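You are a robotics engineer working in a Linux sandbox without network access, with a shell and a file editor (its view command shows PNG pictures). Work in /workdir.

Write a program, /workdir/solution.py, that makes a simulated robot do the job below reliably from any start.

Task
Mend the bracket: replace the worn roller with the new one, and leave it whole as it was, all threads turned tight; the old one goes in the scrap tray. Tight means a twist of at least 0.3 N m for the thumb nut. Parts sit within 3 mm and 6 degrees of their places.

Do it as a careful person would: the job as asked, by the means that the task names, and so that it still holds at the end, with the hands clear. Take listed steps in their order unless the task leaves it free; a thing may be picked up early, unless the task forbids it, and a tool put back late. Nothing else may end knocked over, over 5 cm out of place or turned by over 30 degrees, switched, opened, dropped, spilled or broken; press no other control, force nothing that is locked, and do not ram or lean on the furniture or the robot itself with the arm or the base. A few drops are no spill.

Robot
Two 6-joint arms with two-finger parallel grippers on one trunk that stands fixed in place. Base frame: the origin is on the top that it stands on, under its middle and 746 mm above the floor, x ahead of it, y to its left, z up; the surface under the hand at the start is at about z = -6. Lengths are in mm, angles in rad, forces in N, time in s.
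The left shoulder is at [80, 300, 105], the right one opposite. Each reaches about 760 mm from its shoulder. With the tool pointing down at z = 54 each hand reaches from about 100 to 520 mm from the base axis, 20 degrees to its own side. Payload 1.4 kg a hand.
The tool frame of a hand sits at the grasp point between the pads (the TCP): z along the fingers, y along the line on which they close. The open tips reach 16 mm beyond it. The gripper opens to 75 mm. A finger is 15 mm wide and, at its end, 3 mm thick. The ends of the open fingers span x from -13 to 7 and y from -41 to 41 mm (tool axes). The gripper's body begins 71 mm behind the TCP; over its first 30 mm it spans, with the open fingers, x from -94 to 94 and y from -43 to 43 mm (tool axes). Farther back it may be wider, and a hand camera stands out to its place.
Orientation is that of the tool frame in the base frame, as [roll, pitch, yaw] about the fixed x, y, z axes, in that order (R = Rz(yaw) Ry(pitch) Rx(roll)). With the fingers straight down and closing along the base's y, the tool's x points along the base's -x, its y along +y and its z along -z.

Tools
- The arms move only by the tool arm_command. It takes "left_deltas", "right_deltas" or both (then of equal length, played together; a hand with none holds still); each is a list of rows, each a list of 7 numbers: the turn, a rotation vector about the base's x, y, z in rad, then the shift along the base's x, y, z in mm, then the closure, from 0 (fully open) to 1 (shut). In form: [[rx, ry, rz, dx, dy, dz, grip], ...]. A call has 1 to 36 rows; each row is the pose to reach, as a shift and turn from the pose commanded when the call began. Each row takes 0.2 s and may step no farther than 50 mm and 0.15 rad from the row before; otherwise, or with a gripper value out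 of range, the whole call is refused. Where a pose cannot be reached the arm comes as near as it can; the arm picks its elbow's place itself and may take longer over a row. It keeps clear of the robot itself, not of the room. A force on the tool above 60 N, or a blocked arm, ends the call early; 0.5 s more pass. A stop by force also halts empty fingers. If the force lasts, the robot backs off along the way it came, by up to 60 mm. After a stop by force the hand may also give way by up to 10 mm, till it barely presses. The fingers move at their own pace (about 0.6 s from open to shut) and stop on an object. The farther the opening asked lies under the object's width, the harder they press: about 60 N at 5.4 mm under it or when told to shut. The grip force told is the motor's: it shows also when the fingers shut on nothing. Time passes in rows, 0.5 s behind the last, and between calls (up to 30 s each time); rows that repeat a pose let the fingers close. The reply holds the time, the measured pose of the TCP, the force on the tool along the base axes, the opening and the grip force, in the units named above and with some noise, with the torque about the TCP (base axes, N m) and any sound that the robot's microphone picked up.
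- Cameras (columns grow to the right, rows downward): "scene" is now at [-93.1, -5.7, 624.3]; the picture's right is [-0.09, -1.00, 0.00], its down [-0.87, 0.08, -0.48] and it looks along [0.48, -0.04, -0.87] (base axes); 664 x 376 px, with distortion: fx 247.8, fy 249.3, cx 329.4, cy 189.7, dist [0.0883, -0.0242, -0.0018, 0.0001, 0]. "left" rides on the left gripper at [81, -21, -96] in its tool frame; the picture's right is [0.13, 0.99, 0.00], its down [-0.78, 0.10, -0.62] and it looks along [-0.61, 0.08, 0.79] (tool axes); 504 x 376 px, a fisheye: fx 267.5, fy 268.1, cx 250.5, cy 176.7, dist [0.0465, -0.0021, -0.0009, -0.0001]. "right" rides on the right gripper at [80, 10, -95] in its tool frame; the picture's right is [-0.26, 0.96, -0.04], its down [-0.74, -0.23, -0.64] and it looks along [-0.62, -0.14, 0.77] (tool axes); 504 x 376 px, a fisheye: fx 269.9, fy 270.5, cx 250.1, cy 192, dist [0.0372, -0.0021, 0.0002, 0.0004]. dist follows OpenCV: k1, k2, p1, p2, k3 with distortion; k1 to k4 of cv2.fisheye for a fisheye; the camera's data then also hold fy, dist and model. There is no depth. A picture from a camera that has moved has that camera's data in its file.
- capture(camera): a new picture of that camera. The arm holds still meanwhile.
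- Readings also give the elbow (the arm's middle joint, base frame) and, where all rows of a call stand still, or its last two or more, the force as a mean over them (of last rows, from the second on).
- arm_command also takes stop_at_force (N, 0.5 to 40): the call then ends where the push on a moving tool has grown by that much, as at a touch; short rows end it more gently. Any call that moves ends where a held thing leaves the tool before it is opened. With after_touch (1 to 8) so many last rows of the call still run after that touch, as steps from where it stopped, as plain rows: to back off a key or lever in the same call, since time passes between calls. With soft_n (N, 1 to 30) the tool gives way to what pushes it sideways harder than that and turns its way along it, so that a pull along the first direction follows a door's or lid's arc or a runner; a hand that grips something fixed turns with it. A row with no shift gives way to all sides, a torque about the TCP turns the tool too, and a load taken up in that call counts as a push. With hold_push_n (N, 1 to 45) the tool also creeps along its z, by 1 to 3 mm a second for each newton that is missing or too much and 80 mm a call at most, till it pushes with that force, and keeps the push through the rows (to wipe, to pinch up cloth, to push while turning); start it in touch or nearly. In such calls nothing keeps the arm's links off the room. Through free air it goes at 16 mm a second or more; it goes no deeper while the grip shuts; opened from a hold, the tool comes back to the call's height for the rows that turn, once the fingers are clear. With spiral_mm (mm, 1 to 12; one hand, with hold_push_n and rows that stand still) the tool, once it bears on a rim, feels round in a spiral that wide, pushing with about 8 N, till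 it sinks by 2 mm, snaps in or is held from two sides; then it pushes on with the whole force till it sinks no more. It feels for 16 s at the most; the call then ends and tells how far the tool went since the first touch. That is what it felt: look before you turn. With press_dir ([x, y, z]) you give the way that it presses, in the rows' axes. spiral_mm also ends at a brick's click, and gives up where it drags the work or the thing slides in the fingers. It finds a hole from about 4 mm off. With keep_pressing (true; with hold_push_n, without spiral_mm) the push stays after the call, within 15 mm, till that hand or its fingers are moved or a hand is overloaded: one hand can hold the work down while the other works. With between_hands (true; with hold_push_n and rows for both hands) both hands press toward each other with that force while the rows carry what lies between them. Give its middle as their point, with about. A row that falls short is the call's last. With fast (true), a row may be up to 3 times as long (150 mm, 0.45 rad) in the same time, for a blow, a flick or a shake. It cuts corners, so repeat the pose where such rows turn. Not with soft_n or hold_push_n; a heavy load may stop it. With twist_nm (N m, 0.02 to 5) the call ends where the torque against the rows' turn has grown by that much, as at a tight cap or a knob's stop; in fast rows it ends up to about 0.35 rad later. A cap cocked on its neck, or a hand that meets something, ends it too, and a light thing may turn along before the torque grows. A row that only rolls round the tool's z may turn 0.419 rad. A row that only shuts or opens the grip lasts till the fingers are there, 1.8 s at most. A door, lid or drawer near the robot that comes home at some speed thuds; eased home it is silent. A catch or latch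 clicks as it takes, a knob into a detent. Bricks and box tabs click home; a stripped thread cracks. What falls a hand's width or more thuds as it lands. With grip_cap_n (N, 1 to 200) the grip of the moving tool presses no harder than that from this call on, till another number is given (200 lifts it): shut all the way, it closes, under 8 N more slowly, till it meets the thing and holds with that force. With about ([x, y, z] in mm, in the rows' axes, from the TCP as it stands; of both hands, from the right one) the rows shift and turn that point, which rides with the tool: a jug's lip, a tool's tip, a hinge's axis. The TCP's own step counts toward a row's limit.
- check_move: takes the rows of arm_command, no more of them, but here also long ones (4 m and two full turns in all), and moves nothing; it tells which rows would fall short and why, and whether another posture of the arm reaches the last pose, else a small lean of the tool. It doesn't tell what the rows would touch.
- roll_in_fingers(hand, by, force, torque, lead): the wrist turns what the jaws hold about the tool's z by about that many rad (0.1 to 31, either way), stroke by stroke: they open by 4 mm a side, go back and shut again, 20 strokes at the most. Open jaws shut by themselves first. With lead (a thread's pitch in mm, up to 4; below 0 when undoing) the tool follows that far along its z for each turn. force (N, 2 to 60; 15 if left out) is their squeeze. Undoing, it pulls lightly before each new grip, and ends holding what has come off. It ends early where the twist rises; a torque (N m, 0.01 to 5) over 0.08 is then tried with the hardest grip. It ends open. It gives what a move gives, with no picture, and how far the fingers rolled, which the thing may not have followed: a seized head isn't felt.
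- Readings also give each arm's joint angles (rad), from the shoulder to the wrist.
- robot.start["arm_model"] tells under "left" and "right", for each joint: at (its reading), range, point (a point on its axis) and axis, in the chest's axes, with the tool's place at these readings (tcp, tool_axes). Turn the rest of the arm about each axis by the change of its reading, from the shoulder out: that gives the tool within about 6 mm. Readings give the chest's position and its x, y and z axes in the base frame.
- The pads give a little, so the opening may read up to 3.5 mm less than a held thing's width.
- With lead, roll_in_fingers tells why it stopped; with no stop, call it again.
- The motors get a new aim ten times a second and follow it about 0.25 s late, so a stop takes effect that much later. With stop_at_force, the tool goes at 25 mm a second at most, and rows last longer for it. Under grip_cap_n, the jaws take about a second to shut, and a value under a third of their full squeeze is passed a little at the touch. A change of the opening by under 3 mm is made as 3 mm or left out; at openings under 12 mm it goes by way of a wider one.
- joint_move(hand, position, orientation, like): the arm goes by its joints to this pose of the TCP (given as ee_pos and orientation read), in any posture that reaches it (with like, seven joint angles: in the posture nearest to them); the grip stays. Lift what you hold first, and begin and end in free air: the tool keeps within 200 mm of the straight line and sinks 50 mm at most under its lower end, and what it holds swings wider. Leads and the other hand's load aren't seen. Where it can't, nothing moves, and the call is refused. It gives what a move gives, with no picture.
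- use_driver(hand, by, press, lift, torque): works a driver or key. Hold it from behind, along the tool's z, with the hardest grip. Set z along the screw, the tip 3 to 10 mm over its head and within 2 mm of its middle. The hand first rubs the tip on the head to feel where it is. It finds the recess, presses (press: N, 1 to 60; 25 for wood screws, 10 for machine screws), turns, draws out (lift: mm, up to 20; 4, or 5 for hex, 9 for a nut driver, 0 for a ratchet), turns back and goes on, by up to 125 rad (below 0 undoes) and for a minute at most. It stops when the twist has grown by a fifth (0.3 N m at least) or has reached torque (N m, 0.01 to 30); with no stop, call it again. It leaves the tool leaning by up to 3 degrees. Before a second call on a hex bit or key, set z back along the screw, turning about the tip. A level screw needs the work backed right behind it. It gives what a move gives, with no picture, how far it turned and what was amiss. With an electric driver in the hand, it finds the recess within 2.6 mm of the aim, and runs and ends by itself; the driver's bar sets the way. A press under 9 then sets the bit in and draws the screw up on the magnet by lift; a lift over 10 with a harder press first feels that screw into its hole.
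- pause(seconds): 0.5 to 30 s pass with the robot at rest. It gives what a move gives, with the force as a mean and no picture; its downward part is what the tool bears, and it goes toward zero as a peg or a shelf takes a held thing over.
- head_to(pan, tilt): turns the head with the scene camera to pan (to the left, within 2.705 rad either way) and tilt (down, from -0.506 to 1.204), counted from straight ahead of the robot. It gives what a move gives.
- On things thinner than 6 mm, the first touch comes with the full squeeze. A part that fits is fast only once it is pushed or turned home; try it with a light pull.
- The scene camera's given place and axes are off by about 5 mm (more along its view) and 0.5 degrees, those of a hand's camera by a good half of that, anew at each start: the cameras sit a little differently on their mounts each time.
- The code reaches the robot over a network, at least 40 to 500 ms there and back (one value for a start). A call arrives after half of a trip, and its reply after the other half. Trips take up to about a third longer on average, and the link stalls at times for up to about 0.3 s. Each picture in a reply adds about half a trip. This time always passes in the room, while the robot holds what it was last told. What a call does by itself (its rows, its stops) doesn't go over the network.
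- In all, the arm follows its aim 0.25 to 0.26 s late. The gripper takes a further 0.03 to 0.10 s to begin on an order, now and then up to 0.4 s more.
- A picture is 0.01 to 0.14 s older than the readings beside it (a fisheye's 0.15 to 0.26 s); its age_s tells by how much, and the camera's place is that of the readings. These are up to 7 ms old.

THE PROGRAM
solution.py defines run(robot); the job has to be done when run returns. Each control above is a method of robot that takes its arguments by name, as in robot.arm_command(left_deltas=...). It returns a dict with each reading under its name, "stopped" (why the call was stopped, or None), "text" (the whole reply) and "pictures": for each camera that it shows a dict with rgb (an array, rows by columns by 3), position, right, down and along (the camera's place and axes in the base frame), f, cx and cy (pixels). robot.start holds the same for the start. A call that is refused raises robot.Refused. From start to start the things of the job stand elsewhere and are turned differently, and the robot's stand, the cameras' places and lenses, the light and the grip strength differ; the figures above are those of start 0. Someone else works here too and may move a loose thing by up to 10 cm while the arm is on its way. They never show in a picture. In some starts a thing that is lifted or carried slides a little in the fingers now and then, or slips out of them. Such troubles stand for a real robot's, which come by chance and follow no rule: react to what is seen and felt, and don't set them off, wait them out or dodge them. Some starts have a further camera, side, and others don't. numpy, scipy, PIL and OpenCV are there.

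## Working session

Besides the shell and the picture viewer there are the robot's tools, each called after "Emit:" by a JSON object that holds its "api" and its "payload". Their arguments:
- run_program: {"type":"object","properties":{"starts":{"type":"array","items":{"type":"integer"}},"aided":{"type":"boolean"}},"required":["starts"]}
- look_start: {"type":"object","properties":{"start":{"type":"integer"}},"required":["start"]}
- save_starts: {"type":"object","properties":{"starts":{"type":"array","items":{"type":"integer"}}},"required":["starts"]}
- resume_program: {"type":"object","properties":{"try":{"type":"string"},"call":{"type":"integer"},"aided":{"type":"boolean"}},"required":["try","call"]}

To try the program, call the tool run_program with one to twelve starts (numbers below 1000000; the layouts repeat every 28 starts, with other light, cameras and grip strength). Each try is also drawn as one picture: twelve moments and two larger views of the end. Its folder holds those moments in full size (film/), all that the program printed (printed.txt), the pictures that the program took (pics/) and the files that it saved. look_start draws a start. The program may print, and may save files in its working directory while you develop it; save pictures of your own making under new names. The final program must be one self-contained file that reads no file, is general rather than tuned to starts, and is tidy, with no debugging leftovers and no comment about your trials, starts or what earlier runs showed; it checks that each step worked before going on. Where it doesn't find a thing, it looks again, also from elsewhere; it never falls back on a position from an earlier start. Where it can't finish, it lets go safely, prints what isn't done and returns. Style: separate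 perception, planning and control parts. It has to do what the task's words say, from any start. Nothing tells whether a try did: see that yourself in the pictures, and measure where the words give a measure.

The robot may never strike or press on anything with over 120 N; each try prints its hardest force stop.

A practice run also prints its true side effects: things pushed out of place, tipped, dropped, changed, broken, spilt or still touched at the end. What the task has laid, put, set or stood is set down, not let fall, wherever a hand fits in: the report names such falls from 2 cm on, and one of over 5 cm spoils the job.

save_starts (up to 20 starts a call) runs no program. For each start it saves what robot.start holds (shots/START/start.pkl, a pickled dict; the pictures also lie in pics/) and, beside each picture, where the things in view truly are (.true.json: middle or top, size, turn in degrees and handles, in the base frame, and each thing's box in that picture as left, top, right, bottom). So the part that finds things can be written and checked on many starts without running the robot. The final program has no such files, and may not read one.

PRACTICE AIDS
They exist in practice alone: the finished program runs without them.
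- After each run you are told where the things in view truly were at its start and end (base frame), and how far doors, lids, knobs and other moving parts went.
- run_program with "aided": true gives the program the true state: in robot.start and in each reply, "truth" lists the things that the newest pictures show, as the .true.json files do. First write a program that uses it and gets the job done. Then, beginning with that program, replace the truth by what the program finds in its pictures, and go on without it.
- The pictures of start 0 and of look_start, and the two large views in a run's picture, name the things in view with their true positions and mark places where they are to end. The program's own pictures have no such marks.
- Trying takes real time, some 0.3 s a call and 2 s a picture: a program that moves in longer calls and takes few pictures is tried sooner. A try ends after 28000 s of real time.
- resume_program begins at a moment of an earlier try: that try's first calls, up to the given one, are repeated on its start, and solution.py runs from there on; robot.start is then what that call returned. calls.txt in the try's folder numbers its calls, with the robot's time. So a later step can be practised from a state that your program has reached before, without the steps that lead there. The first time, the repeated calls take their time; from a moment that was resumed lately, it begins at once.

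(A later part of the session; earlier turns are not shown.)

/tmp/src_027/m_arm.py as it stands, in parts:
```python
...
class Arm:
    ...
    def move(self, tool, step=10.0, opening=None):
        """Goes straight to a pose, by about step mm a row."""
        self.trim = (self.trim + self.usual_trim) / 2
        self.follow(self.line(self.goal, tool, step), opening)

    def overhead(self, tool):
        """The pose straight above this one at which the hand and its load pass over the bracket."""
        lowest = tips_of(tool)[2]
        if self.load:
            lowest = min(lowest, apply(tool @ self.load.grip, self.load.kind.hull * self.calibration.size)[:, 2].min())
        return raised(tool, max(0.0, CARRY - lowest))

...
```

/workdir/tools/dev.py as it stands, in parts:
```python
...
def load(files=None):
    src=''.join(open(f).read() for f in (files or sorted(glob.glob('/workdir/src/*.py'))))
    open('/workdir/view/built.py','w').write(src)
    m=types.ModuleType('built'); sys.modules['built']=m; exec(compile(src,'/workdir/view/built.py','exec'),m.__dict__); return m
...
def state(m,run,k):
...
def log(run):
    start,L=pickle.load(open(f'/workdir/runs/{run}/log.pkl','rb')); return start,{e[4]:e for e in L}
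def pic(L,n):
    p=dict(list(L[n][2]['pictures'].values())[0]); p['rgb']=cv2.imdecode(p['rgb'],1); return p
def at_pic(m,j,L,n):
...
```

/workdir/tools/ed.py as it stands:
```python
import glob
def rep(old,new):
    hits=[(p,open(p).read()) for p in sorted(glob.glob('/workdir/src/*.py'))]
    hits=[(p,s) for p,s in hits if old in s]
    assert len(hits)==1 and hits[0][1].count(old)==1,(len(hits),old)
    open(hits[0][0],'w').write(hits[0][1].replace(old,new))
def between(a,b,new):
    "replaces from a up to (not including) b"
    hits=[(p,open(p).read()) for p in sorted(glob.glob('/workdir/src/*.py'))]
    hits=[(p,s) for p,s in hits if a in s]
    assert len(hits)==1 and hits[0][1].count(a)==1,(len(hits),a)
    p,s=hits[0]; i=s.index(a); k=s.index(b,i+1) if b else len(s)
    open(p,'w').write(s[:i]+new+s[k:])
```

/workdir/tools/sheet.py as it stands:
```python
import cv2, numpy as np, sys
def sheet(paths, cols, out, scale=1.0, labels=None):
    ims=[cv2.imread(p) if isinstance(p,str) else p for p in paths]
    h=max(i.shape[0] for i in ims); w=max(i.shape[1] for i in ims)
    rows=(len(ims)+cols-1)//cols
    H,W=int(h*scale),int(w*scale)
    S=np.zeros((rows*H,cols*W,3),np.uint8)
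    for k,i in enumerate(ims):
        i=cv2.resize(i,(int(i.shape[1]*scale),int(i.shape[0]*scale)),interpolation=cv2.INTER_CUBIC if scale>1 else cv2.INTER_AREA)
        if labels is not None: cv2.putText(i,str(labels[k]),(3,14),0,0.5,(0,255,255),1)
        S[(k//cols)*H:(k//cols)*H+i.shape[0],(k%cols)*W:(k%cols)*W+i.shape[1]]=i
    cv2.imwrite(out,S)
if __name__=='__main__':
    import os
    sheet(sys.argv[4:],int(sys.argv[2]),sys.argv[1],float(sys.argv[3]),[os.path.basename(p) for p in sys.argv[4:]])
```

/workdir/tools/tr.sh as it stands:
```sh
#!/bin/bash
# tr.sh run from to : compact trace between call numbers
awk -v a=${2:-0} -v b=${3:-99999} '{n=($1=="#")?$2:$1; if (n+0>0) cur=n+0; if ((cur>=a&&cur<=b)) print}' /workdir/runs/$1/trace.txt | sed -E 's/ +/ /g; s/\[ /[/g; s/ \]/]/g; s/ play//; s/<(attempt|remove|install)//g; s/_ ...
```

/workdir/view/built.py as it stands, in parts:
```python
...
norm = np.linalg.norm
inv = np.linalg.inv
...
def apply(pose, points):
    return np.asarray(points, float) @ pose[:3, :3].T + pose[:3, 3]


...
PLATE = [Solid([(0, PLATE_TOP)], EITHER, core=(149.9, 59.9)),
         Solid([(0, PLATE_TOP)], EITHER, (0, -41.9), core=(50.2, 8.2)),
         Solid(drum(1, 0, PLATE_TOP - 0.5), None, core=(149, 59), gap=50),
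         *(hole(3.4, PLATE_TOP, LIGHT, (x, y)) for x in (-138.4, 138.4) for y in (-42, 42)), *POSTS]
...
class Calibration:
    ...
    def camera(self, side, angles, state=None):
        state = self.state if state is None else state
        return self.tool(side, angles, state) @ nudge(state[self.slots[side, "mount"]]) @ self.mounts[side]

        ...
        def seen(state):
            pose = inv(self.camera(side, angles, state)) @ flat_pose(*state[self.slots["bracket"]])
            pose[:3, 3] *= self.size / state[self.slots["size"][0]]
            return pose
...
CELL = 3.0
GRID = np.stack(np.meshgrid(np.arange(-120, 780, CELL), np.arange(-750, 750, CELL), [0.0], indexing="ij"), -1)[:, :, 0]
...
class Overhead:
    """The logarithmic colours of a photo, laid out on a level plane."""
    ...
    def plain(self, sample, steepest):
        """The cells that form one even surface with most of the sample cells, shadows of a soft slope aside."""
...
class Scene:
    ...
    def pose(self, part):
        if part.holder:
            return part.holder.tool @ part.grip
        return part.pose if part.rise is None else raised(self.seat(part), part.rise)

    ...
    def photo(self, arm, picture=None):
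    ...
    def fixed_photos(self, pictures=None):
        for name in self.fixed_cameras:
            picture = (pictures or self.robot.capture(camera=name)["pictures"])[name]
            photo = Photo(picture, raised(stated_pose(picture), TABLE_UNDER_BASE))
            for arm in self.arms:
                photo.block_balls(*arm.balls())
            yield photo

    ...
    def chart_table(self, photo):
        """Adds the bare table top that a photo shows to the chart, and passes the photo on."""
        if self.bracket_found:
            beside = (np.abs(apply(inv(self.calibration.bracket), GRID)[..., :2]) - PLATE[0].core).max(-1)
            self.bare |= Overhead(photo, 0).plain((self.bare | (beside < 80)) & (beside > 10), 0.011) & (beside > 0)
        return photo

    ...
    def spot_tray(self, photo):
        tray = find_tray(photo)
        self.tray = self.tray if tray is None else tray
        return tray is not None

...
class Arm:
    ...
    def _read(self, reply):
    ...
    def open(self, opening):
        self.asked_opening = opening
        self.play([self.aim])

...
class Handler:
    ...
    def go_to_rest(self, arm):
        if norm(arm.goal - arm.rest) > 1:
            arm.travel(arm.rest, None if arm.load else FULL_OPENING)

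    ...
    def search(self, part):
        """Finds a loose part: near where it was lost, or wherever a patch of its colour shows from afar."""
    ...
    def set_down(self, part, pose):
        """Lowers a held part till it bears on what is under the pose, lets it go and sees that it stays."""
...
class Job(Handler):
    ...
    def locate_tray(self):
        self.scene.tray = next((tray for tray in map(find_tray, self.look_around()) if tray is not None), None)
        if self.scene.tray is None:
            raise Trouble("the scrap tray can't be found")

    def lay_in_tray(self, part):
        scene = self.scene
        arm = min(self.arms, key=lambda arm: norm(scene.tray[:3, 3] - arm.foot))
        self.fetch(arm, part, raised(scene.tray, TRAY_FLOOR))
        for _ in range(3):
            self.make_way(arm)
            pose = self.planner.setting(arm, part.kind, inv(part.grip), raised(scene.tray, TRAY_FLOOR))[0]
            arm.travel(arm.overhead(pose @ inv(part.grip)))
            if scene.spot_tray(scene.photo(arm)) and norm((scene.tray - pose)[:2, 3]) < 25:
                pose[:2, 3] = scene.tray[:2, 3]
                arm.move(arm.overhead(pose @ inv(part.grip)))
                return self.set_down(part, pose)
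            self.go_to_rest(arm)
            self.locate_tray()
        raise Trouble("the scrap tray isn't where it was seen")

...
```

View /workdir/view/a.png

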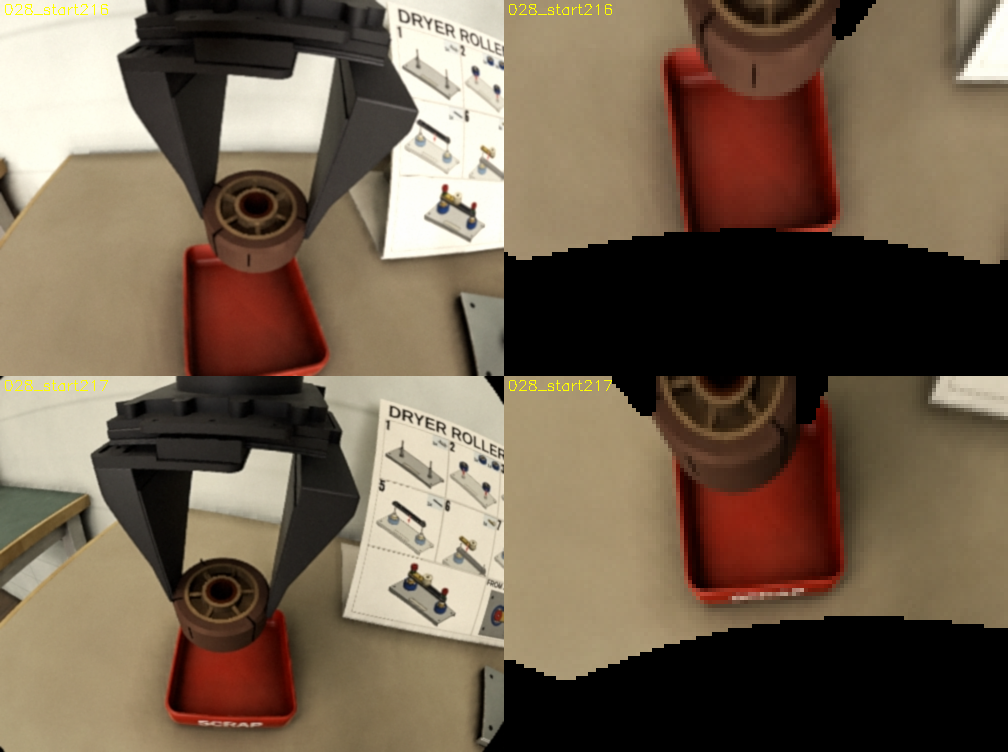

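```bash
cd /workdir && python - <<'E'
import sys; sys.path.insert(0,'tools')
from ed import *
rep('''            if scene.spot_tray(scene.photo(arm)) and norm((scene.tray - pose)[:2, 3]) < 25:
                pose[:2, 3] = scene.tray[:2, 3]
                arm.move(arm.overhead(pose @ inv(part.grip)))
                return self.set_down(part, pose)
            self.go_to_rest(arm)
            self.locate_tray()
''','''            if not scene.spot_tray(scene.photo(arm)):
                self.go_to_rest(arm)
                self.locate_tray()
            elif norm((scene.tray - pose)[:2, 3]) < 25:
                pose[:2, 3] = scene.tray[:2, 3]
                arm.move(arm.overhead(pose @ inv(part.grip)))
                return self.set_down(part, pose)
''')
E
grep -n "^==\|^While\|^DROP\|spot spacer True\|blocked" runs/028_start214/trace.txt | cut -c1-170 | sed -n '8,60p'; cat src/m_arm.py
```

```text
340:While trying to take off the thumb nut: the thumb nut slipped out of the fingers
379:== step 2 take off the bush call 315 t 608.7 size 1.0019 bracket [ 381.96 -236.33  -60.54]
402:== step 3 take off the bush call 337 t 637.3 size 1.0017 bracket [ 383.4  -235.73  -60.46]
425:== step 4 take off the idler arm call 359 t 664.7 size 1.0012 bracket [ 383.02 -234.68  -60.44]
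450:== step 5 take off the axle brace call 383 t 700.5 size 1.0013 bracket [ 383.45 -235.62  -60.6 ]
475:== step 6 take off the spacer call 407 t 737.5 size 1.0013 bracket [ 383.25 -235.89  -60.65]
498: 430 spot spacer True [ 264.6 -258.6    0.4]
499:== step 7 take off the retaining ring call 430 t 769.7 size 1.0013 bracket [ 383.61 -235.64  -60.51]
554:== step 8 scrap the worn roller call 484 t 858.2 size 1.0015 bracket [ 383.55 -234.9   -60.58]
597:While trying to scrap the worn roller: the worn roller slipped out of the fingers
630:== step 9 fit the new roller call 555 t 966.5 size 1.0015 bracket [ 384.25 -234.91  -60.47]
674:DROP 9 new roller [ 19. -52. 143.]
676:While trying to fit the new roller: the new roller slipped out of the fingers
729:== step 10 fit the retaining ring call 614 t 1056.4 size 1.0015 bracket [ 384.75 -235.64  -60.54]
785:== step 11 fit the spacer call 661 t 1115.4 size 1.0016 bracket [ 384.96 -235.19  -60.46]
788: 664 spot spacer True [ 265.3 -257.8    0.2]
791: 666 spot spacer True [ 265.8 -257.3   -0.1]
800:DROP 11 spacer [-66. -45. 134.]
802:While trying to fit the spacer: the spacer slipped out of the fingers
837: 681 spot spacer True [ 258.8 -247.4   10.6]
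840: 684 spot spacer True [ 258.7 -246.7   10.4]
843: 686 spot spacer True [ 259.  -246.7   10.4]
858: 701 spot spacer True [ 252.1 -210.     9.9]
930: 709 spot spacer True [ 247.3 -199.7   10.9]
1404:While trying to fit the spacer: the spacer can't be found
1454: 794 spot spacer True [ 251.8 -210.4   11.4]
1532: 801 spot spacer True [ 251.8 -211.9   11.4]
1583: 804 spot spacer True [  -0.5 -299.     0.5]
1608:While trying to fit the spacer: the spacer is out of reach
1628: 831 spot spacer True [ 246.3 -199.2   11.6]
2149:While trying to fit the spacer: the spacer can't be found
2233: 913 spot spacer True [ 252.7 -211.4   10.6]
2305: 920 spot spacer True [ 247.4 -199.7   10.8]
2765:   # 991 arm_command ['the left forearm leant on something, up to 68 N', 'hardest press of base, trunk or arm so far: 67 N', 'stopped in row 11 (left hand): the arm 
2766:While trying to fit the spacer: the left arm was stopped in row 11 (left hand): the arm was blocked (forearm on something outside); the commanded pose is now the mea
2861:   # 1016 arm_command ['the left forearm leant on something, up to 47 N', 'hardest press of base, trunk or arm so far: 67 N', 'stopped in row 10 (left hand): the arm
2862:While trying to fit the spacer: the left arm was stopped in row 10 (left hand): the arm was blocked (forearm on something outside); the commanded pose is now the mea
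3303:   # 1083 arm_command ['the left forearm leant on something, up to 79 N', 'hardest press of base, trunk or arm so far: 78 N', 'stopped in row 11 (left hand): the arm
3304:While trying to fit the spacer: the left arm was stopped in row 11 (left hand): the arm was blocked (forearm on something outside); the commanded pose is now the mea
3339:   # 1099 arm_command ['the left forearm leant on something, up to 56 N', 'hardest press of base, trunk or arm so far: 78 N', 'stopped in row 11 (left hand): the arm
3340:While trying to fit the spacer: the left arm was stopped in row 11 (left hand): the arm was blocked (forearm on something outside); the commanded pose is now the mea
3342:== step 12 lay down what is held call 1099 t 2127.3 size 1.0016 bracket [ 384.61 -234.36  -60.31]
3343:== step 13 lay down what is held call 1099 t 2127.3 size 1.0016 bracket [ 384.61 -234.36  -60.31]
3344:== step 14 take the hands clear call 1099 t 2127.3 size 1.0016 bracket [ 384.61 -234.36  -60.31]
# ======================================================================================
# Control: one arm
# ======================================================================================

class Arm:
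    """Moves one hand to true poses and keeps track of what its motors were last told."""

    ROW_SHIFT, ROW_TURN, ROWS = 40.0, 0.14, 36
    JOINT_MARGIN = 0.025
    STIFFNESS = np.array([80.0, 80.0, 80.0, 10.0, 10.0, 5.0])  # N m / rad

    def __init__(self, robot, side, calibration):
        self.robot, self.side, self.calibration = robot, side, calibration
        self.chain = calibration.chains[side]
        self.foot = self.chain.foot
        self.stated_mount = inv(self.chain.rest_tool) @ stated_pose(robot.start["pictures"][side])
        self._read(robot.start)
        self.aim, self.asked_opening = self.angles, self.opening
        self.goal, self.trim, self.usual_trim = self.tool, np.zeros(6), np.zeros(6)
        self.rest, self.swing_radius = drawn_in(self, 0.0), DRAWN_IN
        self.load, self.sounds, self.other = None, "", None
        self.fell_short = self.aim_is_unsure = False

    def _read(self, reply):
        def reading(name):
            return reply[f"{self.side}_{name}"]
        pose = pose_of(reading("ee_pos"), Rotation.from_euler("xyz", reading("orientation")).as_rotvec())
        coarse = np.array(reading("joint angles"))[JOINTS]
        fine = self.chain.inverse(pose, coarse)
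        self.angles = coarse if fine is None else fine
        self.opening, self.squeeze, self.twist = reading("opening"), reading("grip_force"), reading("torque")[2]

    @property
    def tool(self):
        return self.calibration.tool(self.side, self.angles)

    def picture(self):
        picture = self.robot.capture(camera=self.side)["pictures"][self.side]
        self.angles = self.chain.inverse(stated_pose(picture) @ inv(self.stated_mount), self.angles)
        return picture

    def reach(self, tool):
        """Joint readings for a true tool pose, leant outward about the fingertips as far as the wrist needs."""
        axis = np.cross(along(bearing(tips_of(tool) - self.foot)), UP)
        lean, angles = 0.0, None
        while lean < 1.3:
            angles = self.calibration.angles_for(self.side, turned(tool, axis * lean, tips_of(tool)), angles)
            excess = 0.3 if angles is None else angles[3] - self.chain.limits[3, 1] + self.JOINT_MARGIN
            if excess < 0.003:
                return angles
            lean += excess / 3
        raise Trouble("a pose is out of the arm's reach")

    def misfit(self, tool):
        """By how much a pose would take a joint too near to its limit."""
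        angles = self.calibration.angles_for(self.side, tool)
        return 9.0 if angles is None else max(0.0, 2 * self.JOINT_MARGIN - self.chain.slack(angles))

    def _accepts(self, tools, others=()):
        try:
            rows = self._rows(map(self.reach, tools))
            rows.update(self.other._rows(map(self.other.reach, others)) if others else {})
        except Trouble:
            return False
        return "every row is in reach" in self.robot.check_move(**rows)["text"]

    def route(self, start, end):
        """A few poses on the way that the hand travels from a start to above an end."""
        return [start] + self.arc(self.overhead(start), self.overhead(end))[::-4][::-1]

    def may_go(self, *tools):
        """Whether the robot takes these poses, and the way to them, to be clear of itself."""
        return self._accepts(self.route(self.goal, tools[0]) + list(tools))

    def may_go_beside(self, rest, tools, other_tool):
        """The same, once the other hand has gone to a pose while this one waits at a rest."""
        first = self.other.route(self.other.goal, other_tool) + [other_tool]
        then = self.route(rest, tools[0]) + tools
        return self._accepts([rest] * len(first) + then, first + [other_tool] * len(then))

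    def balls(self, tool=None, opening=None):
        """Centres and radii of balls that cover the hand and the arm, as they are or with the tool at a pose."""
        angles = self.angles if tool is None else self.reach(tool)
        centres, radii = hand_balls(opening or self.opening, self.calibration.mounts[self.side])
        pivots = self.chain.forward(angles)[1]
        links = np.vstack([np.linspace(a, b, 9) for a, b in zip(pivots[:3], pivots[1:])])
        return (np.vstack([apply(self.calibration.tool(self.side, angles), centres), links]),
                np.r_[radii, np.full(len(links), 42.0)])

    def _rows(self, steps):
        origin, rows, last = self.chain.forward(self.aim)[0], [], np.zeros(3)
        closure = float(np.clip(1 - self.asked_opening / FULL_OPENING, 0, 1))
        for angles in steps:
            pose = self.chain.forward(angles)[0]
            turn = turn_between(origin, pose)
            last = turn * (1 - 2 * np.pi / norm(turn)) if norm(turn - last) > np.pi else turn
            rows.append(np.r_[last, (pose - origin)[:3, 3], closure].tolist())
        return {f"{self.side}_deltas": rows}

    def _steps(self, stops, pace):
        """Joint readings, one for each row, that lead through the stops."""
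        steps = [self.aim]
        for angles in stops:
            for count in itertools.count(1):
                between = np.linspace(steps[-1], angles, count + 1)
                poses = [self.chain.forward(a)[0] for a in between]
                moves = np.array([six_of(inv(a) @ b) for a, b in zip(poses, poses[1:])]).reshape(-1, 2, 3)
                if (norm(moves, axis=2) / pace <= [self.ROW_SHIFT, self.ROW_TURN]).all():
                    break
            steps += list(between[1:])
        return steps[1:]

    def _command(self, steps, options):
        """Makes one call of the robot, and tells why it was stopped."""
        reply = self.robot.arm_command(**self._rows(steps), **options)
        self._read(reply)
        self.other._read(reply)
        self.calibration.arm_moved(self.side)
        self.sounds += "".join(line for line in reply["text"].splitlines() if line.startswith("heard"))
        self.aim, self.fell_short, part = steps[-1], "out of reach" in reply["text"], self.load
        if reply["stopped"]:  # both hands are now commanded to where they were, still under load, at the stop
            for arm in (self, self.other):
                arm.aim, arm.aim_is_unsure = arm.angles, True
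        if part and (self.squeeze < 0.35 or self.opening < part.span * self.calibration.size - 7):
            self.goal = self.tool
            part.lose(self.tool @ part.grip)
            self.let_go()
            raise Trouble(f"the {part.name} slipped out of the fingers")
        return reply["stopped"] or ""

    def play(self, stops, **options):
        """Goes through a list of joint readings. Tells whether a twist ended it."""
        steps = list(np.clip(stops, *self.chain.limits.T))
        while steps:
            steps = self._steps(steps, 2.2 if options.get("fast") else 1)
            stop, done = self._command(steps[:self.ROWS], options), self.ROWS
            if "left the tool" in stop:  # this is also told of a soft part that only gives way
                done = max(1, int(re.search(r"\d+", stop)[0]) - 1)
            elif stop:
                self.goal = self.tool
                if "twist" in stop or "torque" in stop:
                    return True
                raise Trouble(f"the {self.side} arm was {stop}")
            steps = steps[done:]
        return False

    def follow(self, tools, opening=None, **options):
        self.asked_opening = self.asked_opening if opening is None else opening
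        stops = [self.reach(pose_of(self.trim[:3]) @ turned(tool, self.trim[3:], tips_of(tool))) for tool in tools]
        self.goal = tools[-1]
        twisted = self.play(stops, **options)
        if self.fell_short and np.abs(self.aim - self.angles).max() > 0.08:
            self.goal = self.tool
            self.play([self.angles])
            raise Trouble(f"the {self.side} arm falls short of its goal")
        return twisted

    @staticmethod
    def line(start, end, step):
        shift, turn = tips_of(end) - tips_of(start), turn_between(start, end)
        count = int(max(norm(shift) / step, norm(turn) / 0.12)) + 1
        return [pose_of(shift * share) @ turned(start, turn * share, tips_of(start))
                for share in np.linspace(0, 1, count + 1)[1:]]

    def arc(self, start, end):
        """A way round the arm's foot, drawn in for a wide swing, that keeps the wrist's roll in its range."""
        def polar(tool):
            tips = tips_of(tool) - self.foot
            swing, heading = bearing(tips), heading_of(tool)
            slant = rotation(-UP * swing) @ turn_between(hand_pose(tips, heading), tool)
            return np.r_[norm(tips[:2]), swing, tips[2], wrap(heading - swing), slant]
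        corners = [polar(start), polar(end)]
        if abs(corners[1][1] - corners[0][1]) > 0.45:
            radius = max(self.swing_radius, 240 * bool(self.load and not self.load.kind.is_round))
            corners[1:1] = [np.r_[min(corner[0], radius), corner[1:4], corner[4:] / 3] for corner in corners]
        tools = []
        for first, last in zip(corners, corners[1:]):
            change = last - first
            count = np.ceil(max(norm(change[:3] * [1, max(first[0], last[0]), 1]) / 28,
                                norm([change[1] + change[3], *change[4:]]) / 0.125))
            for radius, swing, height, roll, *slant in np.linspace(first, last, int(count) + 1)[1:]:
                tips = self.foot + along(swing) * radius + UP * height
                tools.append(turned(hand_pose(tips, swing + roll), rotation(UP * swing) @ slant, tips))
        return tools

    def move(self, tool, step=10.0, opening=None):
        """Goes straight to a pose, by about step mm a row."""
        self.trim = (self.trim + self.usual_trim) / 2
        self.follow(self.line(self.goal, tool, step), opening)

    def overhead(self, tool):
        """The pose straight above this one at which the hand and its load pass over the bracket."""
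        lowest = tips_of(tool)[2]
        if self.load:
            lowest = min(lowest, apply(tool @ self.load.grip, self.load.kind.hull * self.calibration.size)[:, 2].min())
        return raised(tool, max(0.0, CARRY - lowest))

    def travel(self, tool, opening=None):
        """Goes up, across and down to a pose."""
        up, over = self.overhead(self.goal), self.overhead(tool)
        if self.aim_is_unsure:  # in free air the hand rests where it is commanded
            self.follow(self.line(self.goal, up, 20) + [up])
            self.aim, self.usual_trim, self.aim_is_unsure = self.angles, np.zeros(6), False
        elif opening is not None and (up - self.goal)[2, 3] > 30:
            self.move(up, 20)
        self.trim = self.usual_trim
        self.follow(self.line(self.goal, up, 20) + self.arc(up, over) + self.line(over, tool, 18) + [tool], opening)
        if not self.load and self.aim[3] > max(self.angles[3] + 0.03, self.chain.limits[3, 1] - 0.05):
            self.chain.limits[3, 1] = max(self.angles[3] + 0.005, 1.4)  # the wrist has met its stop early
        self.settle(8.0)

    def settle(self, tolerance, lever=0.0):
        """Trims the command till the hand rests near its goal. A lever makes its attitude count as well."""
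        goal = self.calibration.tool(self.side, self.reach(self.goal))
        limit = np.array([4, 4, 6, 0.02, 0.02, 0.02])
        for last in (False, False, False, True):
            miss = np.r_[tips_of(goal) - tips_of(self.tool), turn_between(self.tool, goal)]
            self.usual_trim = 0.8 * self.usual_trim + 0.2 * np.clip(self.trim + miss, -limit, limit)
            if last or norm(miss * [1, 1, 0.8, lever / 3, lever / 3, lever]) < tolerance:
                break
            self.trim = np.clip(self.trim + 0.7 * miss, -2 * limit, 2 * limit)
            self.follow([self.goal])
        if norm(miss[:3]) > 10:
            self.goal, self.aim_is_unsure = self.tool, True
            raise Trouble(f"something is in the {self.side} hand's way")

    def lead_for(self, force, torque=(0, 0, 0)):
        """How far the motors' aim must lead the soft joints for the fingertips to exert a force and a torque."""
        tool, pivots, axes = self.chain.forward(self.angles)
        return (axes * (np.cross(tips_of(tool) - pivots, force) / 1000 + torque)).sum(1) / self.STIFFNESS

    def shut(self, squeeze, opening):
        self.asked_opening = max(0.0, opening)
        self.play([self.aim], grip_cap_n=squeeze)

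    def open(self, opening):
        self.asked_opening = opening
        self.play([self.aim])

    def let_go(self):
        part, self.load = self.load, None
        part.holder = None
        self.open(part.kind.width + 12)
```

View /workdir/runs/028_start214/film.png

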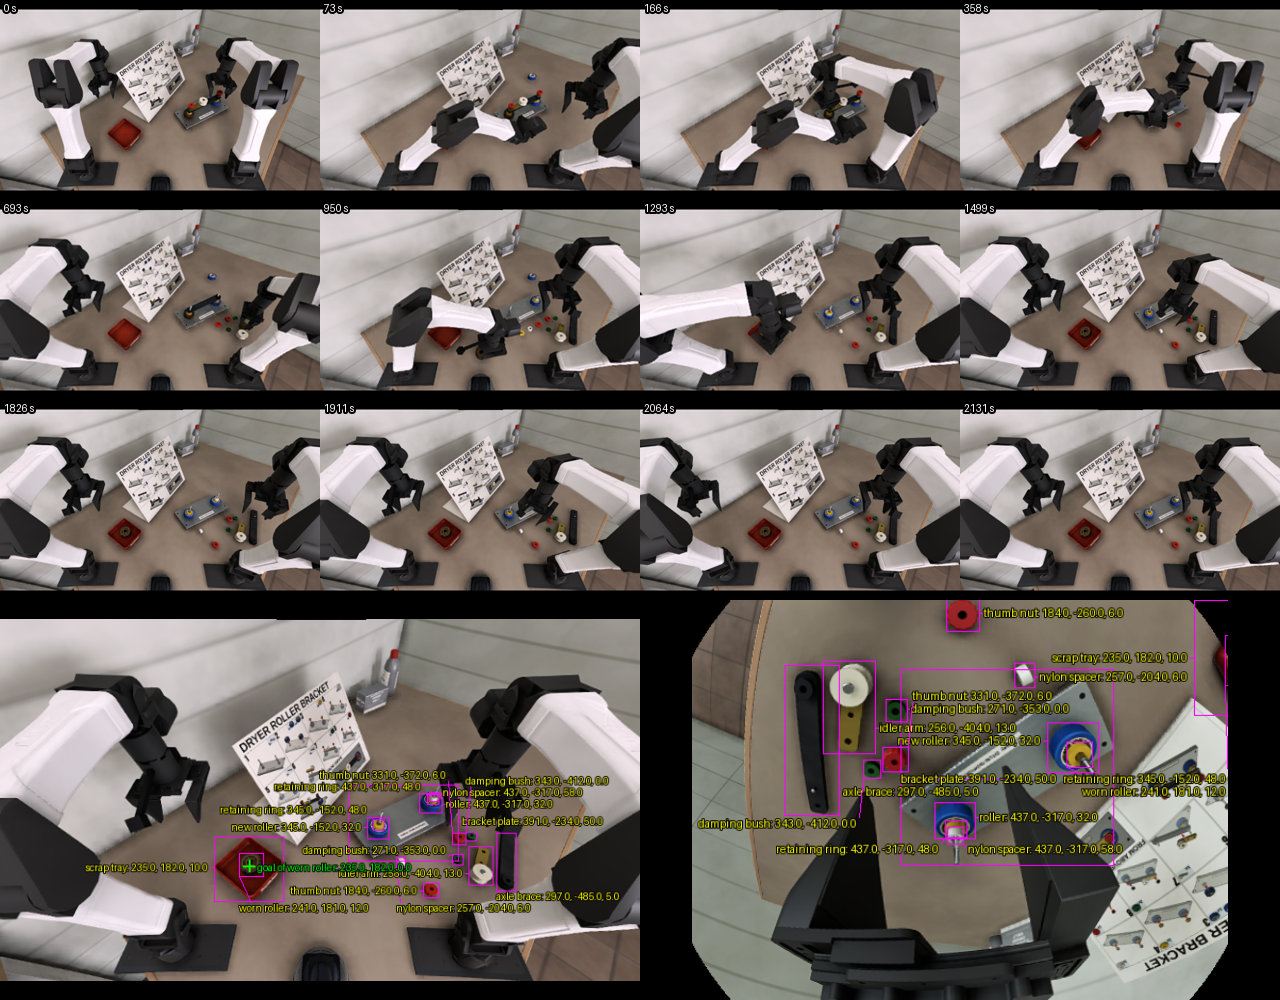

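```bash
cd /workdir && cat > /tmp/t1.py <<'E'
import sys; sys.path.insert(0,'/workdir/tools')
from dev import *
m=load(); from built import *
run='028_start214'; s,L=log(run); j=state(m,run,12); sc=j.scene
for n in range(975,992):
    r=L[n][2]
    if L[n][0]=='arm_command': print(n,r['left_ee_pos'],r['left_elbow'],r['left_joint angles'])
room=sc.room()
im=np.dstack([sc.bare*200,(room>0)*120,(room>0)*0]).astype(np.uint8)
for n in range(975,992):
    r=L[n][2]
    if L[n][0]=='arm_command': c=((np.array(r['left_ee_pos'])-GRID[0,0])[:2]/CELL).astype(int); cv2.circle(im,(int(c[1]),int(c[0])),4,(0,0,255),1)
sheet([im[::-1,::-1].copy()],1,'/workdir/view/a.png',2.0,['a'])
E
python /tmp/t1.py; W=150 tools/tr.sh 028_start214 681 712 | grep -v "fit<fits"; W=120 tools/tr.sh 028_start214 975 991 | grep -v "fit<fits"
```

```text
975 [243.3, 227.2, 188.8] [40.8, 307.0, 365.9] [0.365, -0.154, 0.0, 1.702, 1.518, 1.545, -0.045]
977 [245.2, 377.4, 187.2] [45.9, 294.0, 366.8] [-0.41, -0.134, 0.0, 1.691, 1.52, 1.548, -0.021]
981 [260.2, 301.6, 187.8] [43.0, 300.1, 366.0] [-0.026, -0.14, 0.0, 1.693, 1.518, 1.541, -0.03]
982 [260.2, 301.6, 187.8] [43.0, 300.1, 366.0] [-0.026, -0.138, 0.0, 1.693, 1.518, 1.541, -0.03]
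984 [260.2, 301.6, 187.8] [43.0, 300.1, 366.0] [-0.026, -0.138, 0.0, 1.693, 1.518, 1.541, -0.03]
986 [260.2, 301.2, 187.8] [44.1, 300.0, 367.2] [-0.024, -0.138, 0.0, 1.693, 1.518, 1.541, -0.03]
990 [260.2, 301.2, 187.8] [44.1, 300.0, 367.2] [-0.024, -0.138, 0.0, 1.693, 1.518, 1.541, -0.03]
991 [234.4, 444.2, 190.8] [75.0, 312.0, 368.9] [-0.703, -0.005, 0.0, 1.562, 1.553, 1.552, -0.01]
 681 spot spacer True [258.8 -247.4 10.6]
 683 [travel<_dropping<pick_up] r tips [-49.1 -109.7 77.9] F [-1.4, -0.2, 0.3] Tz 0.03 g 0.1 o 74.9
 684 match [fit<refit] n=62 q=1.00 [0.6 -0.1 -0.2 -0.6 0. -0.7]
 684 spot spacer True [258.7 -246.7 10.4]
 685 [move<pick_up<fetch] r tips [-50.5 -110.3 28.1] F [-1.4, -0.8, -1.1] Tz 0.02 g 0.1 o 47.9
 686 match [fit<refit] n=62 q=1.00 [-0.1 -0.2 0. -0. 0. 0.1]
 686 spot spacer True [259. -246.7 10.4]
 687 [move<pick_up<fetch] r tips [-50.2 -110.2 28.1] F [-0.1, -0.4, 0.7] Tz 0.03 g 0.1 o 35.9
 688 [move<pick_up<fetch] r tips [-49.7 -109.1 7.9] F [-0.1, -0.1, 0.3] Tz -0.01 g 0.0 o 35.9
 689 [shut<grip<pick_up] r tips [-49.5 -110.3 7.1] F [0.0, 0.2, -0.4] Tz -0.01 g 17.3 o 19.9
 690 [move<pick_up<fetch] r tips [-49.7 -110.6 25.3] F [-1.4, -0.3, -0.1] Tz 0.01 g 17.8 o 19.9 part [-51. -115.7 28.7]
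 692 [travel<_dropping<lay_aside] r tips [-91.2 -102. 136.7] F [0.5, 0.5, 0.1] Tz -0.02 g 17.2 o 19.9 part [-86. -102.8 140.]
 694 [move<set_down<lay_aside] r tips [-91.1 -102.8 26.5] F [-1.0, -0.9, 1.7] Tz 0.0 g 17.2 o 19.9 part [-85.9 -103.6 29.8]
 695 match [gauge<set_down] n=38 q=1.00 [0.8 -0.2 0.6 0.1 0.8 0.]
 695 gauge True r tips [-91.3 -102.8 26.4] F [-1.0, -0.9, 1.7] Tz 0.0 g 17.2 o 19.9 part [-86.2 -103.5 29.5]
 696 [move<set_down<lay_aside] r tips [-91.5 -103.9 15.1] F [-0.5, 0.2, -0.4] Tz -0.01 g 17.9 o 19.9 part [-86.5 -104.6 18.2]
 697 [move<set_down<lay_aside] r tips [-91.6 -102.6 7.] F [-0.1, -0.1, 3.7] Tz 0.03 g 17.4 o 19.9 part [-86.6 -103.3 10.]
 698 [move<set_down<lay_aside] r tips [-91.7 -102.8 7.2] F [0.0, 1.5, 0.7] Tz 0.01 g 16.8 o 19.9 part [-86.6 -103.5 10.2]
 699 [open<let_go<release] r tips [-91.8 -103.2 6.2] F [0.1, 0.7, -0.2] Tz -0.03 g 0.1 o 33.9
 700 [move<set_down<lay_aside] r tips [-91.9 -104.6 49.4] F [-1.0, -0.3, -0.7] Tz 0.01 g 0.1 o 33.9
 701 match [fit<refit] n=62 q=0.86 [0.2 0.2 -0. 0.9 0.3 -0.6]
 701 spot spacer True [252.1 -210. 9.9]
 703 [move<travel<_dropping] r tips [-92.1 -103.3 127.7] F [-0.8, -1.3, -1.6] Tz 0.02 g 0.1 o 33.9
 704 [travel<_dropping<pick_up] r tips [-90.6 -102.6 79.9] F [0.2, -0.4, 0.3] Tz -0.01 g 0.0 o 75.0
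 705 match [fit<refit] n=62 q=0.82 [-2.7 0.5 0.2 -0.2 0.6 1.1]
 705 spot spacer False 
 707 [move<travel<_dropping] r tips [-90.9 -102.8 128.6] F [-0.5, 0.5, -0.9] Tz -0.02 g 0.1 o 75.0
 708 [travel<_dropping<look_from] r tips [-87.1 -115.6 138.2] F [-0.4, 0.8, -1.0] Tz -0.02 g 0.0 o 75.0
 709 spot spacer True [247.3 -199.7 10.9]
 711 [travel<_dropping<pick_up] r tips [-93.4 -103.4 79.1] F [-0.7, 0.2, -0.1] Tz 0.0 g 0.0 o 75.0
 712 match [fit<refit] n=62 q=0.94 [0.1 2.9 -0.2 0.5 0. 0.1]
 712 spot spacer False 
 975 [travel<_dropping<look_from] l tips [-475.1 98.3 179.4] F [-0.9, -1.5, -0.2] Tz 0.01 g 0.0 o 74.8
 976 spot spacer False 
 977 [travel<_dropping<look_from] l tips [-601.5 171.3 179.] F [-0.7, 0.2, 0.2] Tz 0.02 g 0.0 o 74.8
 978 spot spacer False 
 979 spot spacer False 
 980 spot spacer False 
 981 [travel<_dropping<go_to_rest] l tips [-530. 147.9 179.3] F [0.8, -0.2, 0.7] Tz 0.05 g 0.1 o 74.8
 982 [travel<_dropping<look_from] r tips [190.1 -204.3 179.7] F [-0.2, -0.3, 0.2] Tz -0.05 g 0.0 o 75.0
 983 spot spacer False 
 984 [travel<_dropping<look_from] r tips [52.5 -41.8 178.3] F [0.0, 0.2, -0.1] Tz 0.01 g 0.1 o 75.0
 985 spot spacer False 
 986 [travel<_dropping<look_from] r tips [-158.1 -6.1 180.2] F [0.0, -1.1, -0.4] Tz -0.03 g 0.1 o 75.0
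 987 spot spacer False 
 988 spot spacer False 
 989 spot spacer False 
 990 [travel<_dropping<go_to_rest] r tips [-10.2 -148.9 180.4] F [0.7, 0.2, 0.7] Tz -0.02 g 0.1 o 75.0
 # 991 arm_command ['the left forearm leant on something, up to 68 N', 'hardest press of base, trunk or arm so far: 67 N
While trying to fit the spacer: the left arm was stopped in row 11 (left hand): the arm was blocked (forearm on somethin
```

View /workdir/view/a.png

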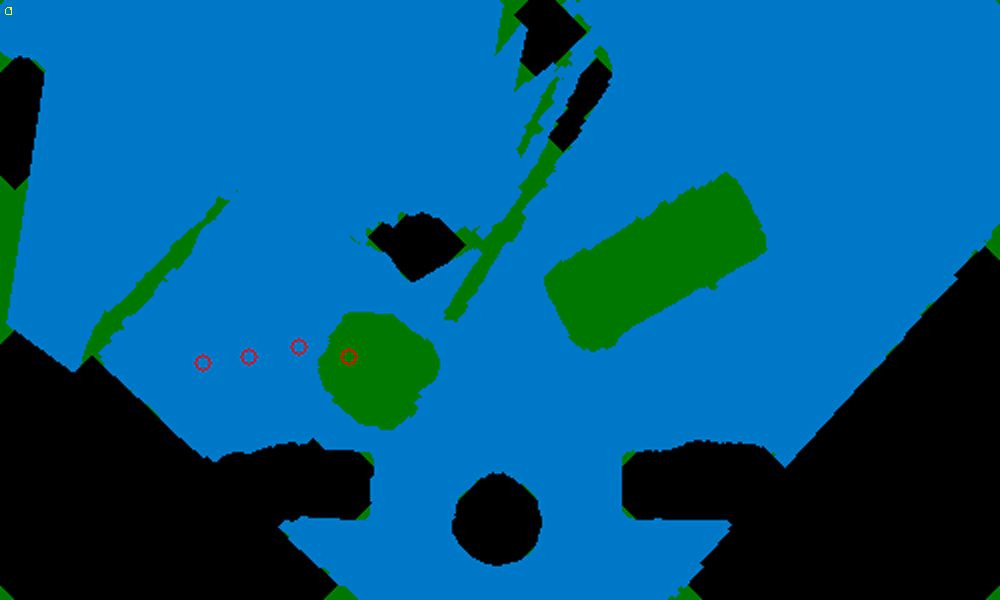

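```bash
cd /workdir && cat > /tmp/t1.py <<'E'
import sys; sys.path.insert(0,'/workdir/tools')
from dev import *
m=load(); from built import *
run='028_start214'; s,L=log(run); 
print([int(state(m,run,k).scene.bare.sum()) for k in range(0,13)])
j=state(m,run,11); sc=j.scene; ims=[]; labels=[]
def show(t): ims.append(np.dstack([sc.bare*200,(sc.room()>0)*120,sc.bare*0]).astype(np.uint8)[::-1,::-1].copy()); labels.append(t)
ims.append(np.dstack([state(m,run,0).scene.bare*200]*3).astype(np.uint8)[::-1,::-1].copy()); labels.append('0'); show('11')
for n in range(662,800):
    if L[n][0]=='capture' and L[n][1]['camera'] in('left','right'):
        ph=at_pic(m,j,L,n); b=sc.bare.sum(); sc.chart_table(ph); sc.chart_table(ph)
        if sc.bare.sum()-b>1500 and len(ims)<9: print(n,b,sc.bare.sum()); show(str(n)); ov=Overhead(ph,0); ims.append(((np.exp(ov.colours)-12)*ov.seen[...,None]).clip(0,255).astype(np.uint8)[::-1,::-1,::-1].copy()); labels.append(str(n))
sheet(ims,4,'/workdir/view/a.png',0.9,labels)
E
python /tmp/t1.py
```

```text
[67796, 67826, 68176, 68176, 68176, 68176, 68176, 68176, 68176, 68191, 68894, 68894, 99886]
758 70760 74074
```

View /workdir/view/a.png

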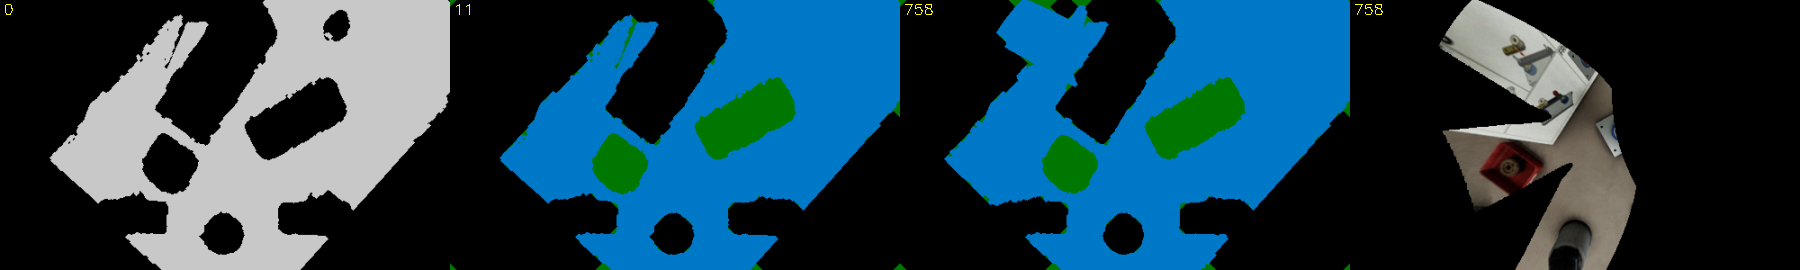

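```bash
cd /workdir && python - <<'E'
import sys; sys.path.insert(0,'tools')
from ed import *
between('''    def chart_table(self, photo):''','''    def room(self):''','''    def chart_table(self, photo):
        """Adds the bare table top that a photo shows to the chart, and passes the photo on."""
        if self.bracket_found:
            beside = (np.abs(apply(inv(self.calibration.bracket), GRID)[..., :2]) - PLATE[0].core).max(-1)
            sight = photo.camera[:3, 3] - GRID
            steep = sight[..., 2] > 0.88 * norm(sight, axis=-1)  # nothing tall can hide the table there
            sample = ((self.bare & steep) | (beside < 80) & (steep | (not photo.lens.fisheye))) & (beside > 10)
            self.bare |= Overhead(photo, 0).plain(sample, 0.011) & (beside > 0)
        return photo

''')
E
cat > tools/t_chart.py <<'E'
import sys,re,os; sys.path.insert(0,'/workdir/tools')
from dev import *
m=load(); from built import *
def one(run):
    s,L=log(run); j=state(m,run,0); sc=j.scene; old=sc.bare.copy(); sc.bare[:]=False
    n0=int(re.search(r'== step 0 .* call (\d+)',open(f'runs/{run}/trace.txt').read())[1]); started=False
    for n in range(1,n0+1 if '214' not in run or os.environ.get('SHORT') else 1090):
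        if L[n][0]!='capture' or n0<n<700: continue
        if L[n][1]['camera'] in('left','right'): sc.chart_table(at_pic(m,j,L,n))
        else:
            if not started:
                started=True
                for a in j.arms: a._read(s)
                list(map(sc.chart_table,sc.fixed_photos(s['pictures'])))
            q=max(x for x in L if x<=n and 'left_opening' in L[x][2])
            for a in j.arms: a._read(L[q][2])
            cam=sc.fixed_cameras; sc.fixed_cameras=[L[n][1]['camera']]; list(map(sc.chart_table,sc.fixed_photos({sc.fixed_cameras[0]:pic(L,n)}))); sc.fixed_cameras=cam
    im=np.dstack([(sc.bare&old)*200,(sc.bare&~old)*255+(sc.bare&old)*120,(old&~sc.bare)*255]).astype(np.uint8)
    return im[::-1,::-1].copy()
if __name__=='__main__':
    from multiprocessing import Pool
    runs=[f.split('/')[-1] for a in sys.argv[1:] for f in sorted(glob.glob(f'runs/{a}*'))]
    sheet(Pool(2).map(one,runs),6,'/workdir/view/a.png',0.6,runs)
E
python tools/t_chart.py 027 028
```

```text
(no output)
```

View /workdir/view/a.png

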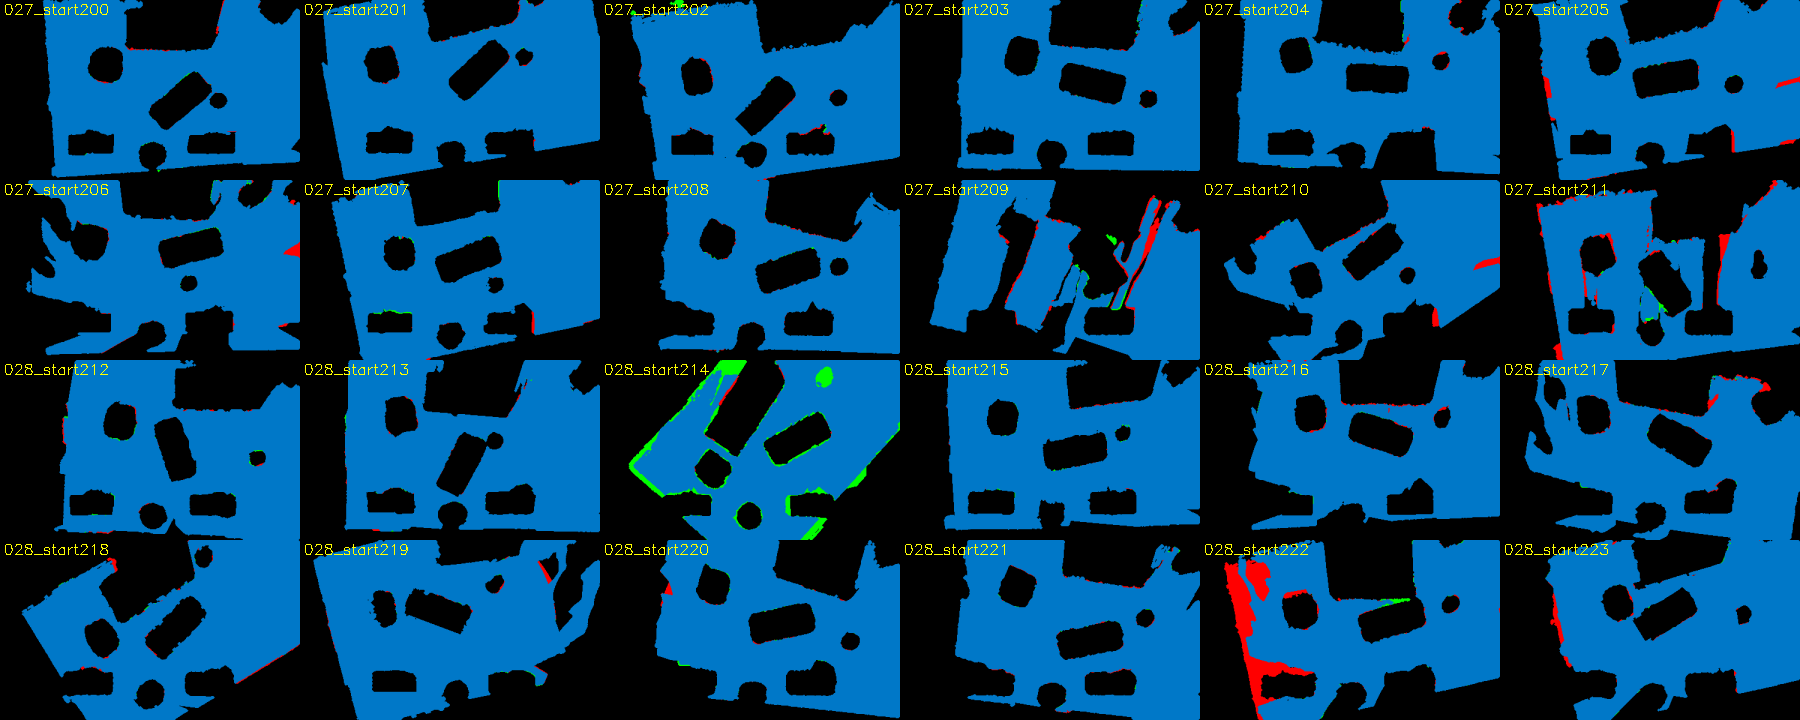

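```bash
cd /workdir && cat > /tmp/t1.py <<'E'
import sys,re; sys.path.insert(0,'/workdir/tools')
from dev import *
m=load(); from built import *
ims=[];labels=[]
for run in ('027_start209','027_start211'):
    s,L=log(run); j=state(m,run,0); sc=j.scene
    for a in j.arms: a._read(s)
    caps=[n for n in range(1,24) if L[n][0]=='capture' and L[n][1]['camera']=='right']
    for ph in [next(sc.fixed_photos(s['pictures']))]+[at_pic(m,j,L,n) for n in (caps[1],caps[-2])]:
        ov=Overhead(ph,0); ims.append(((np.exp(ov.colours)-12)*ov.seen[...,None]).clip(0,255).astype(np.uint8)[::-1,::-1,::-1].copy()); labels.append(run)
sheet(ims,3,'/workdir/view/a.png',1.1,labels)
E
python /tmp/t1.py
```

```text
(no output)
```

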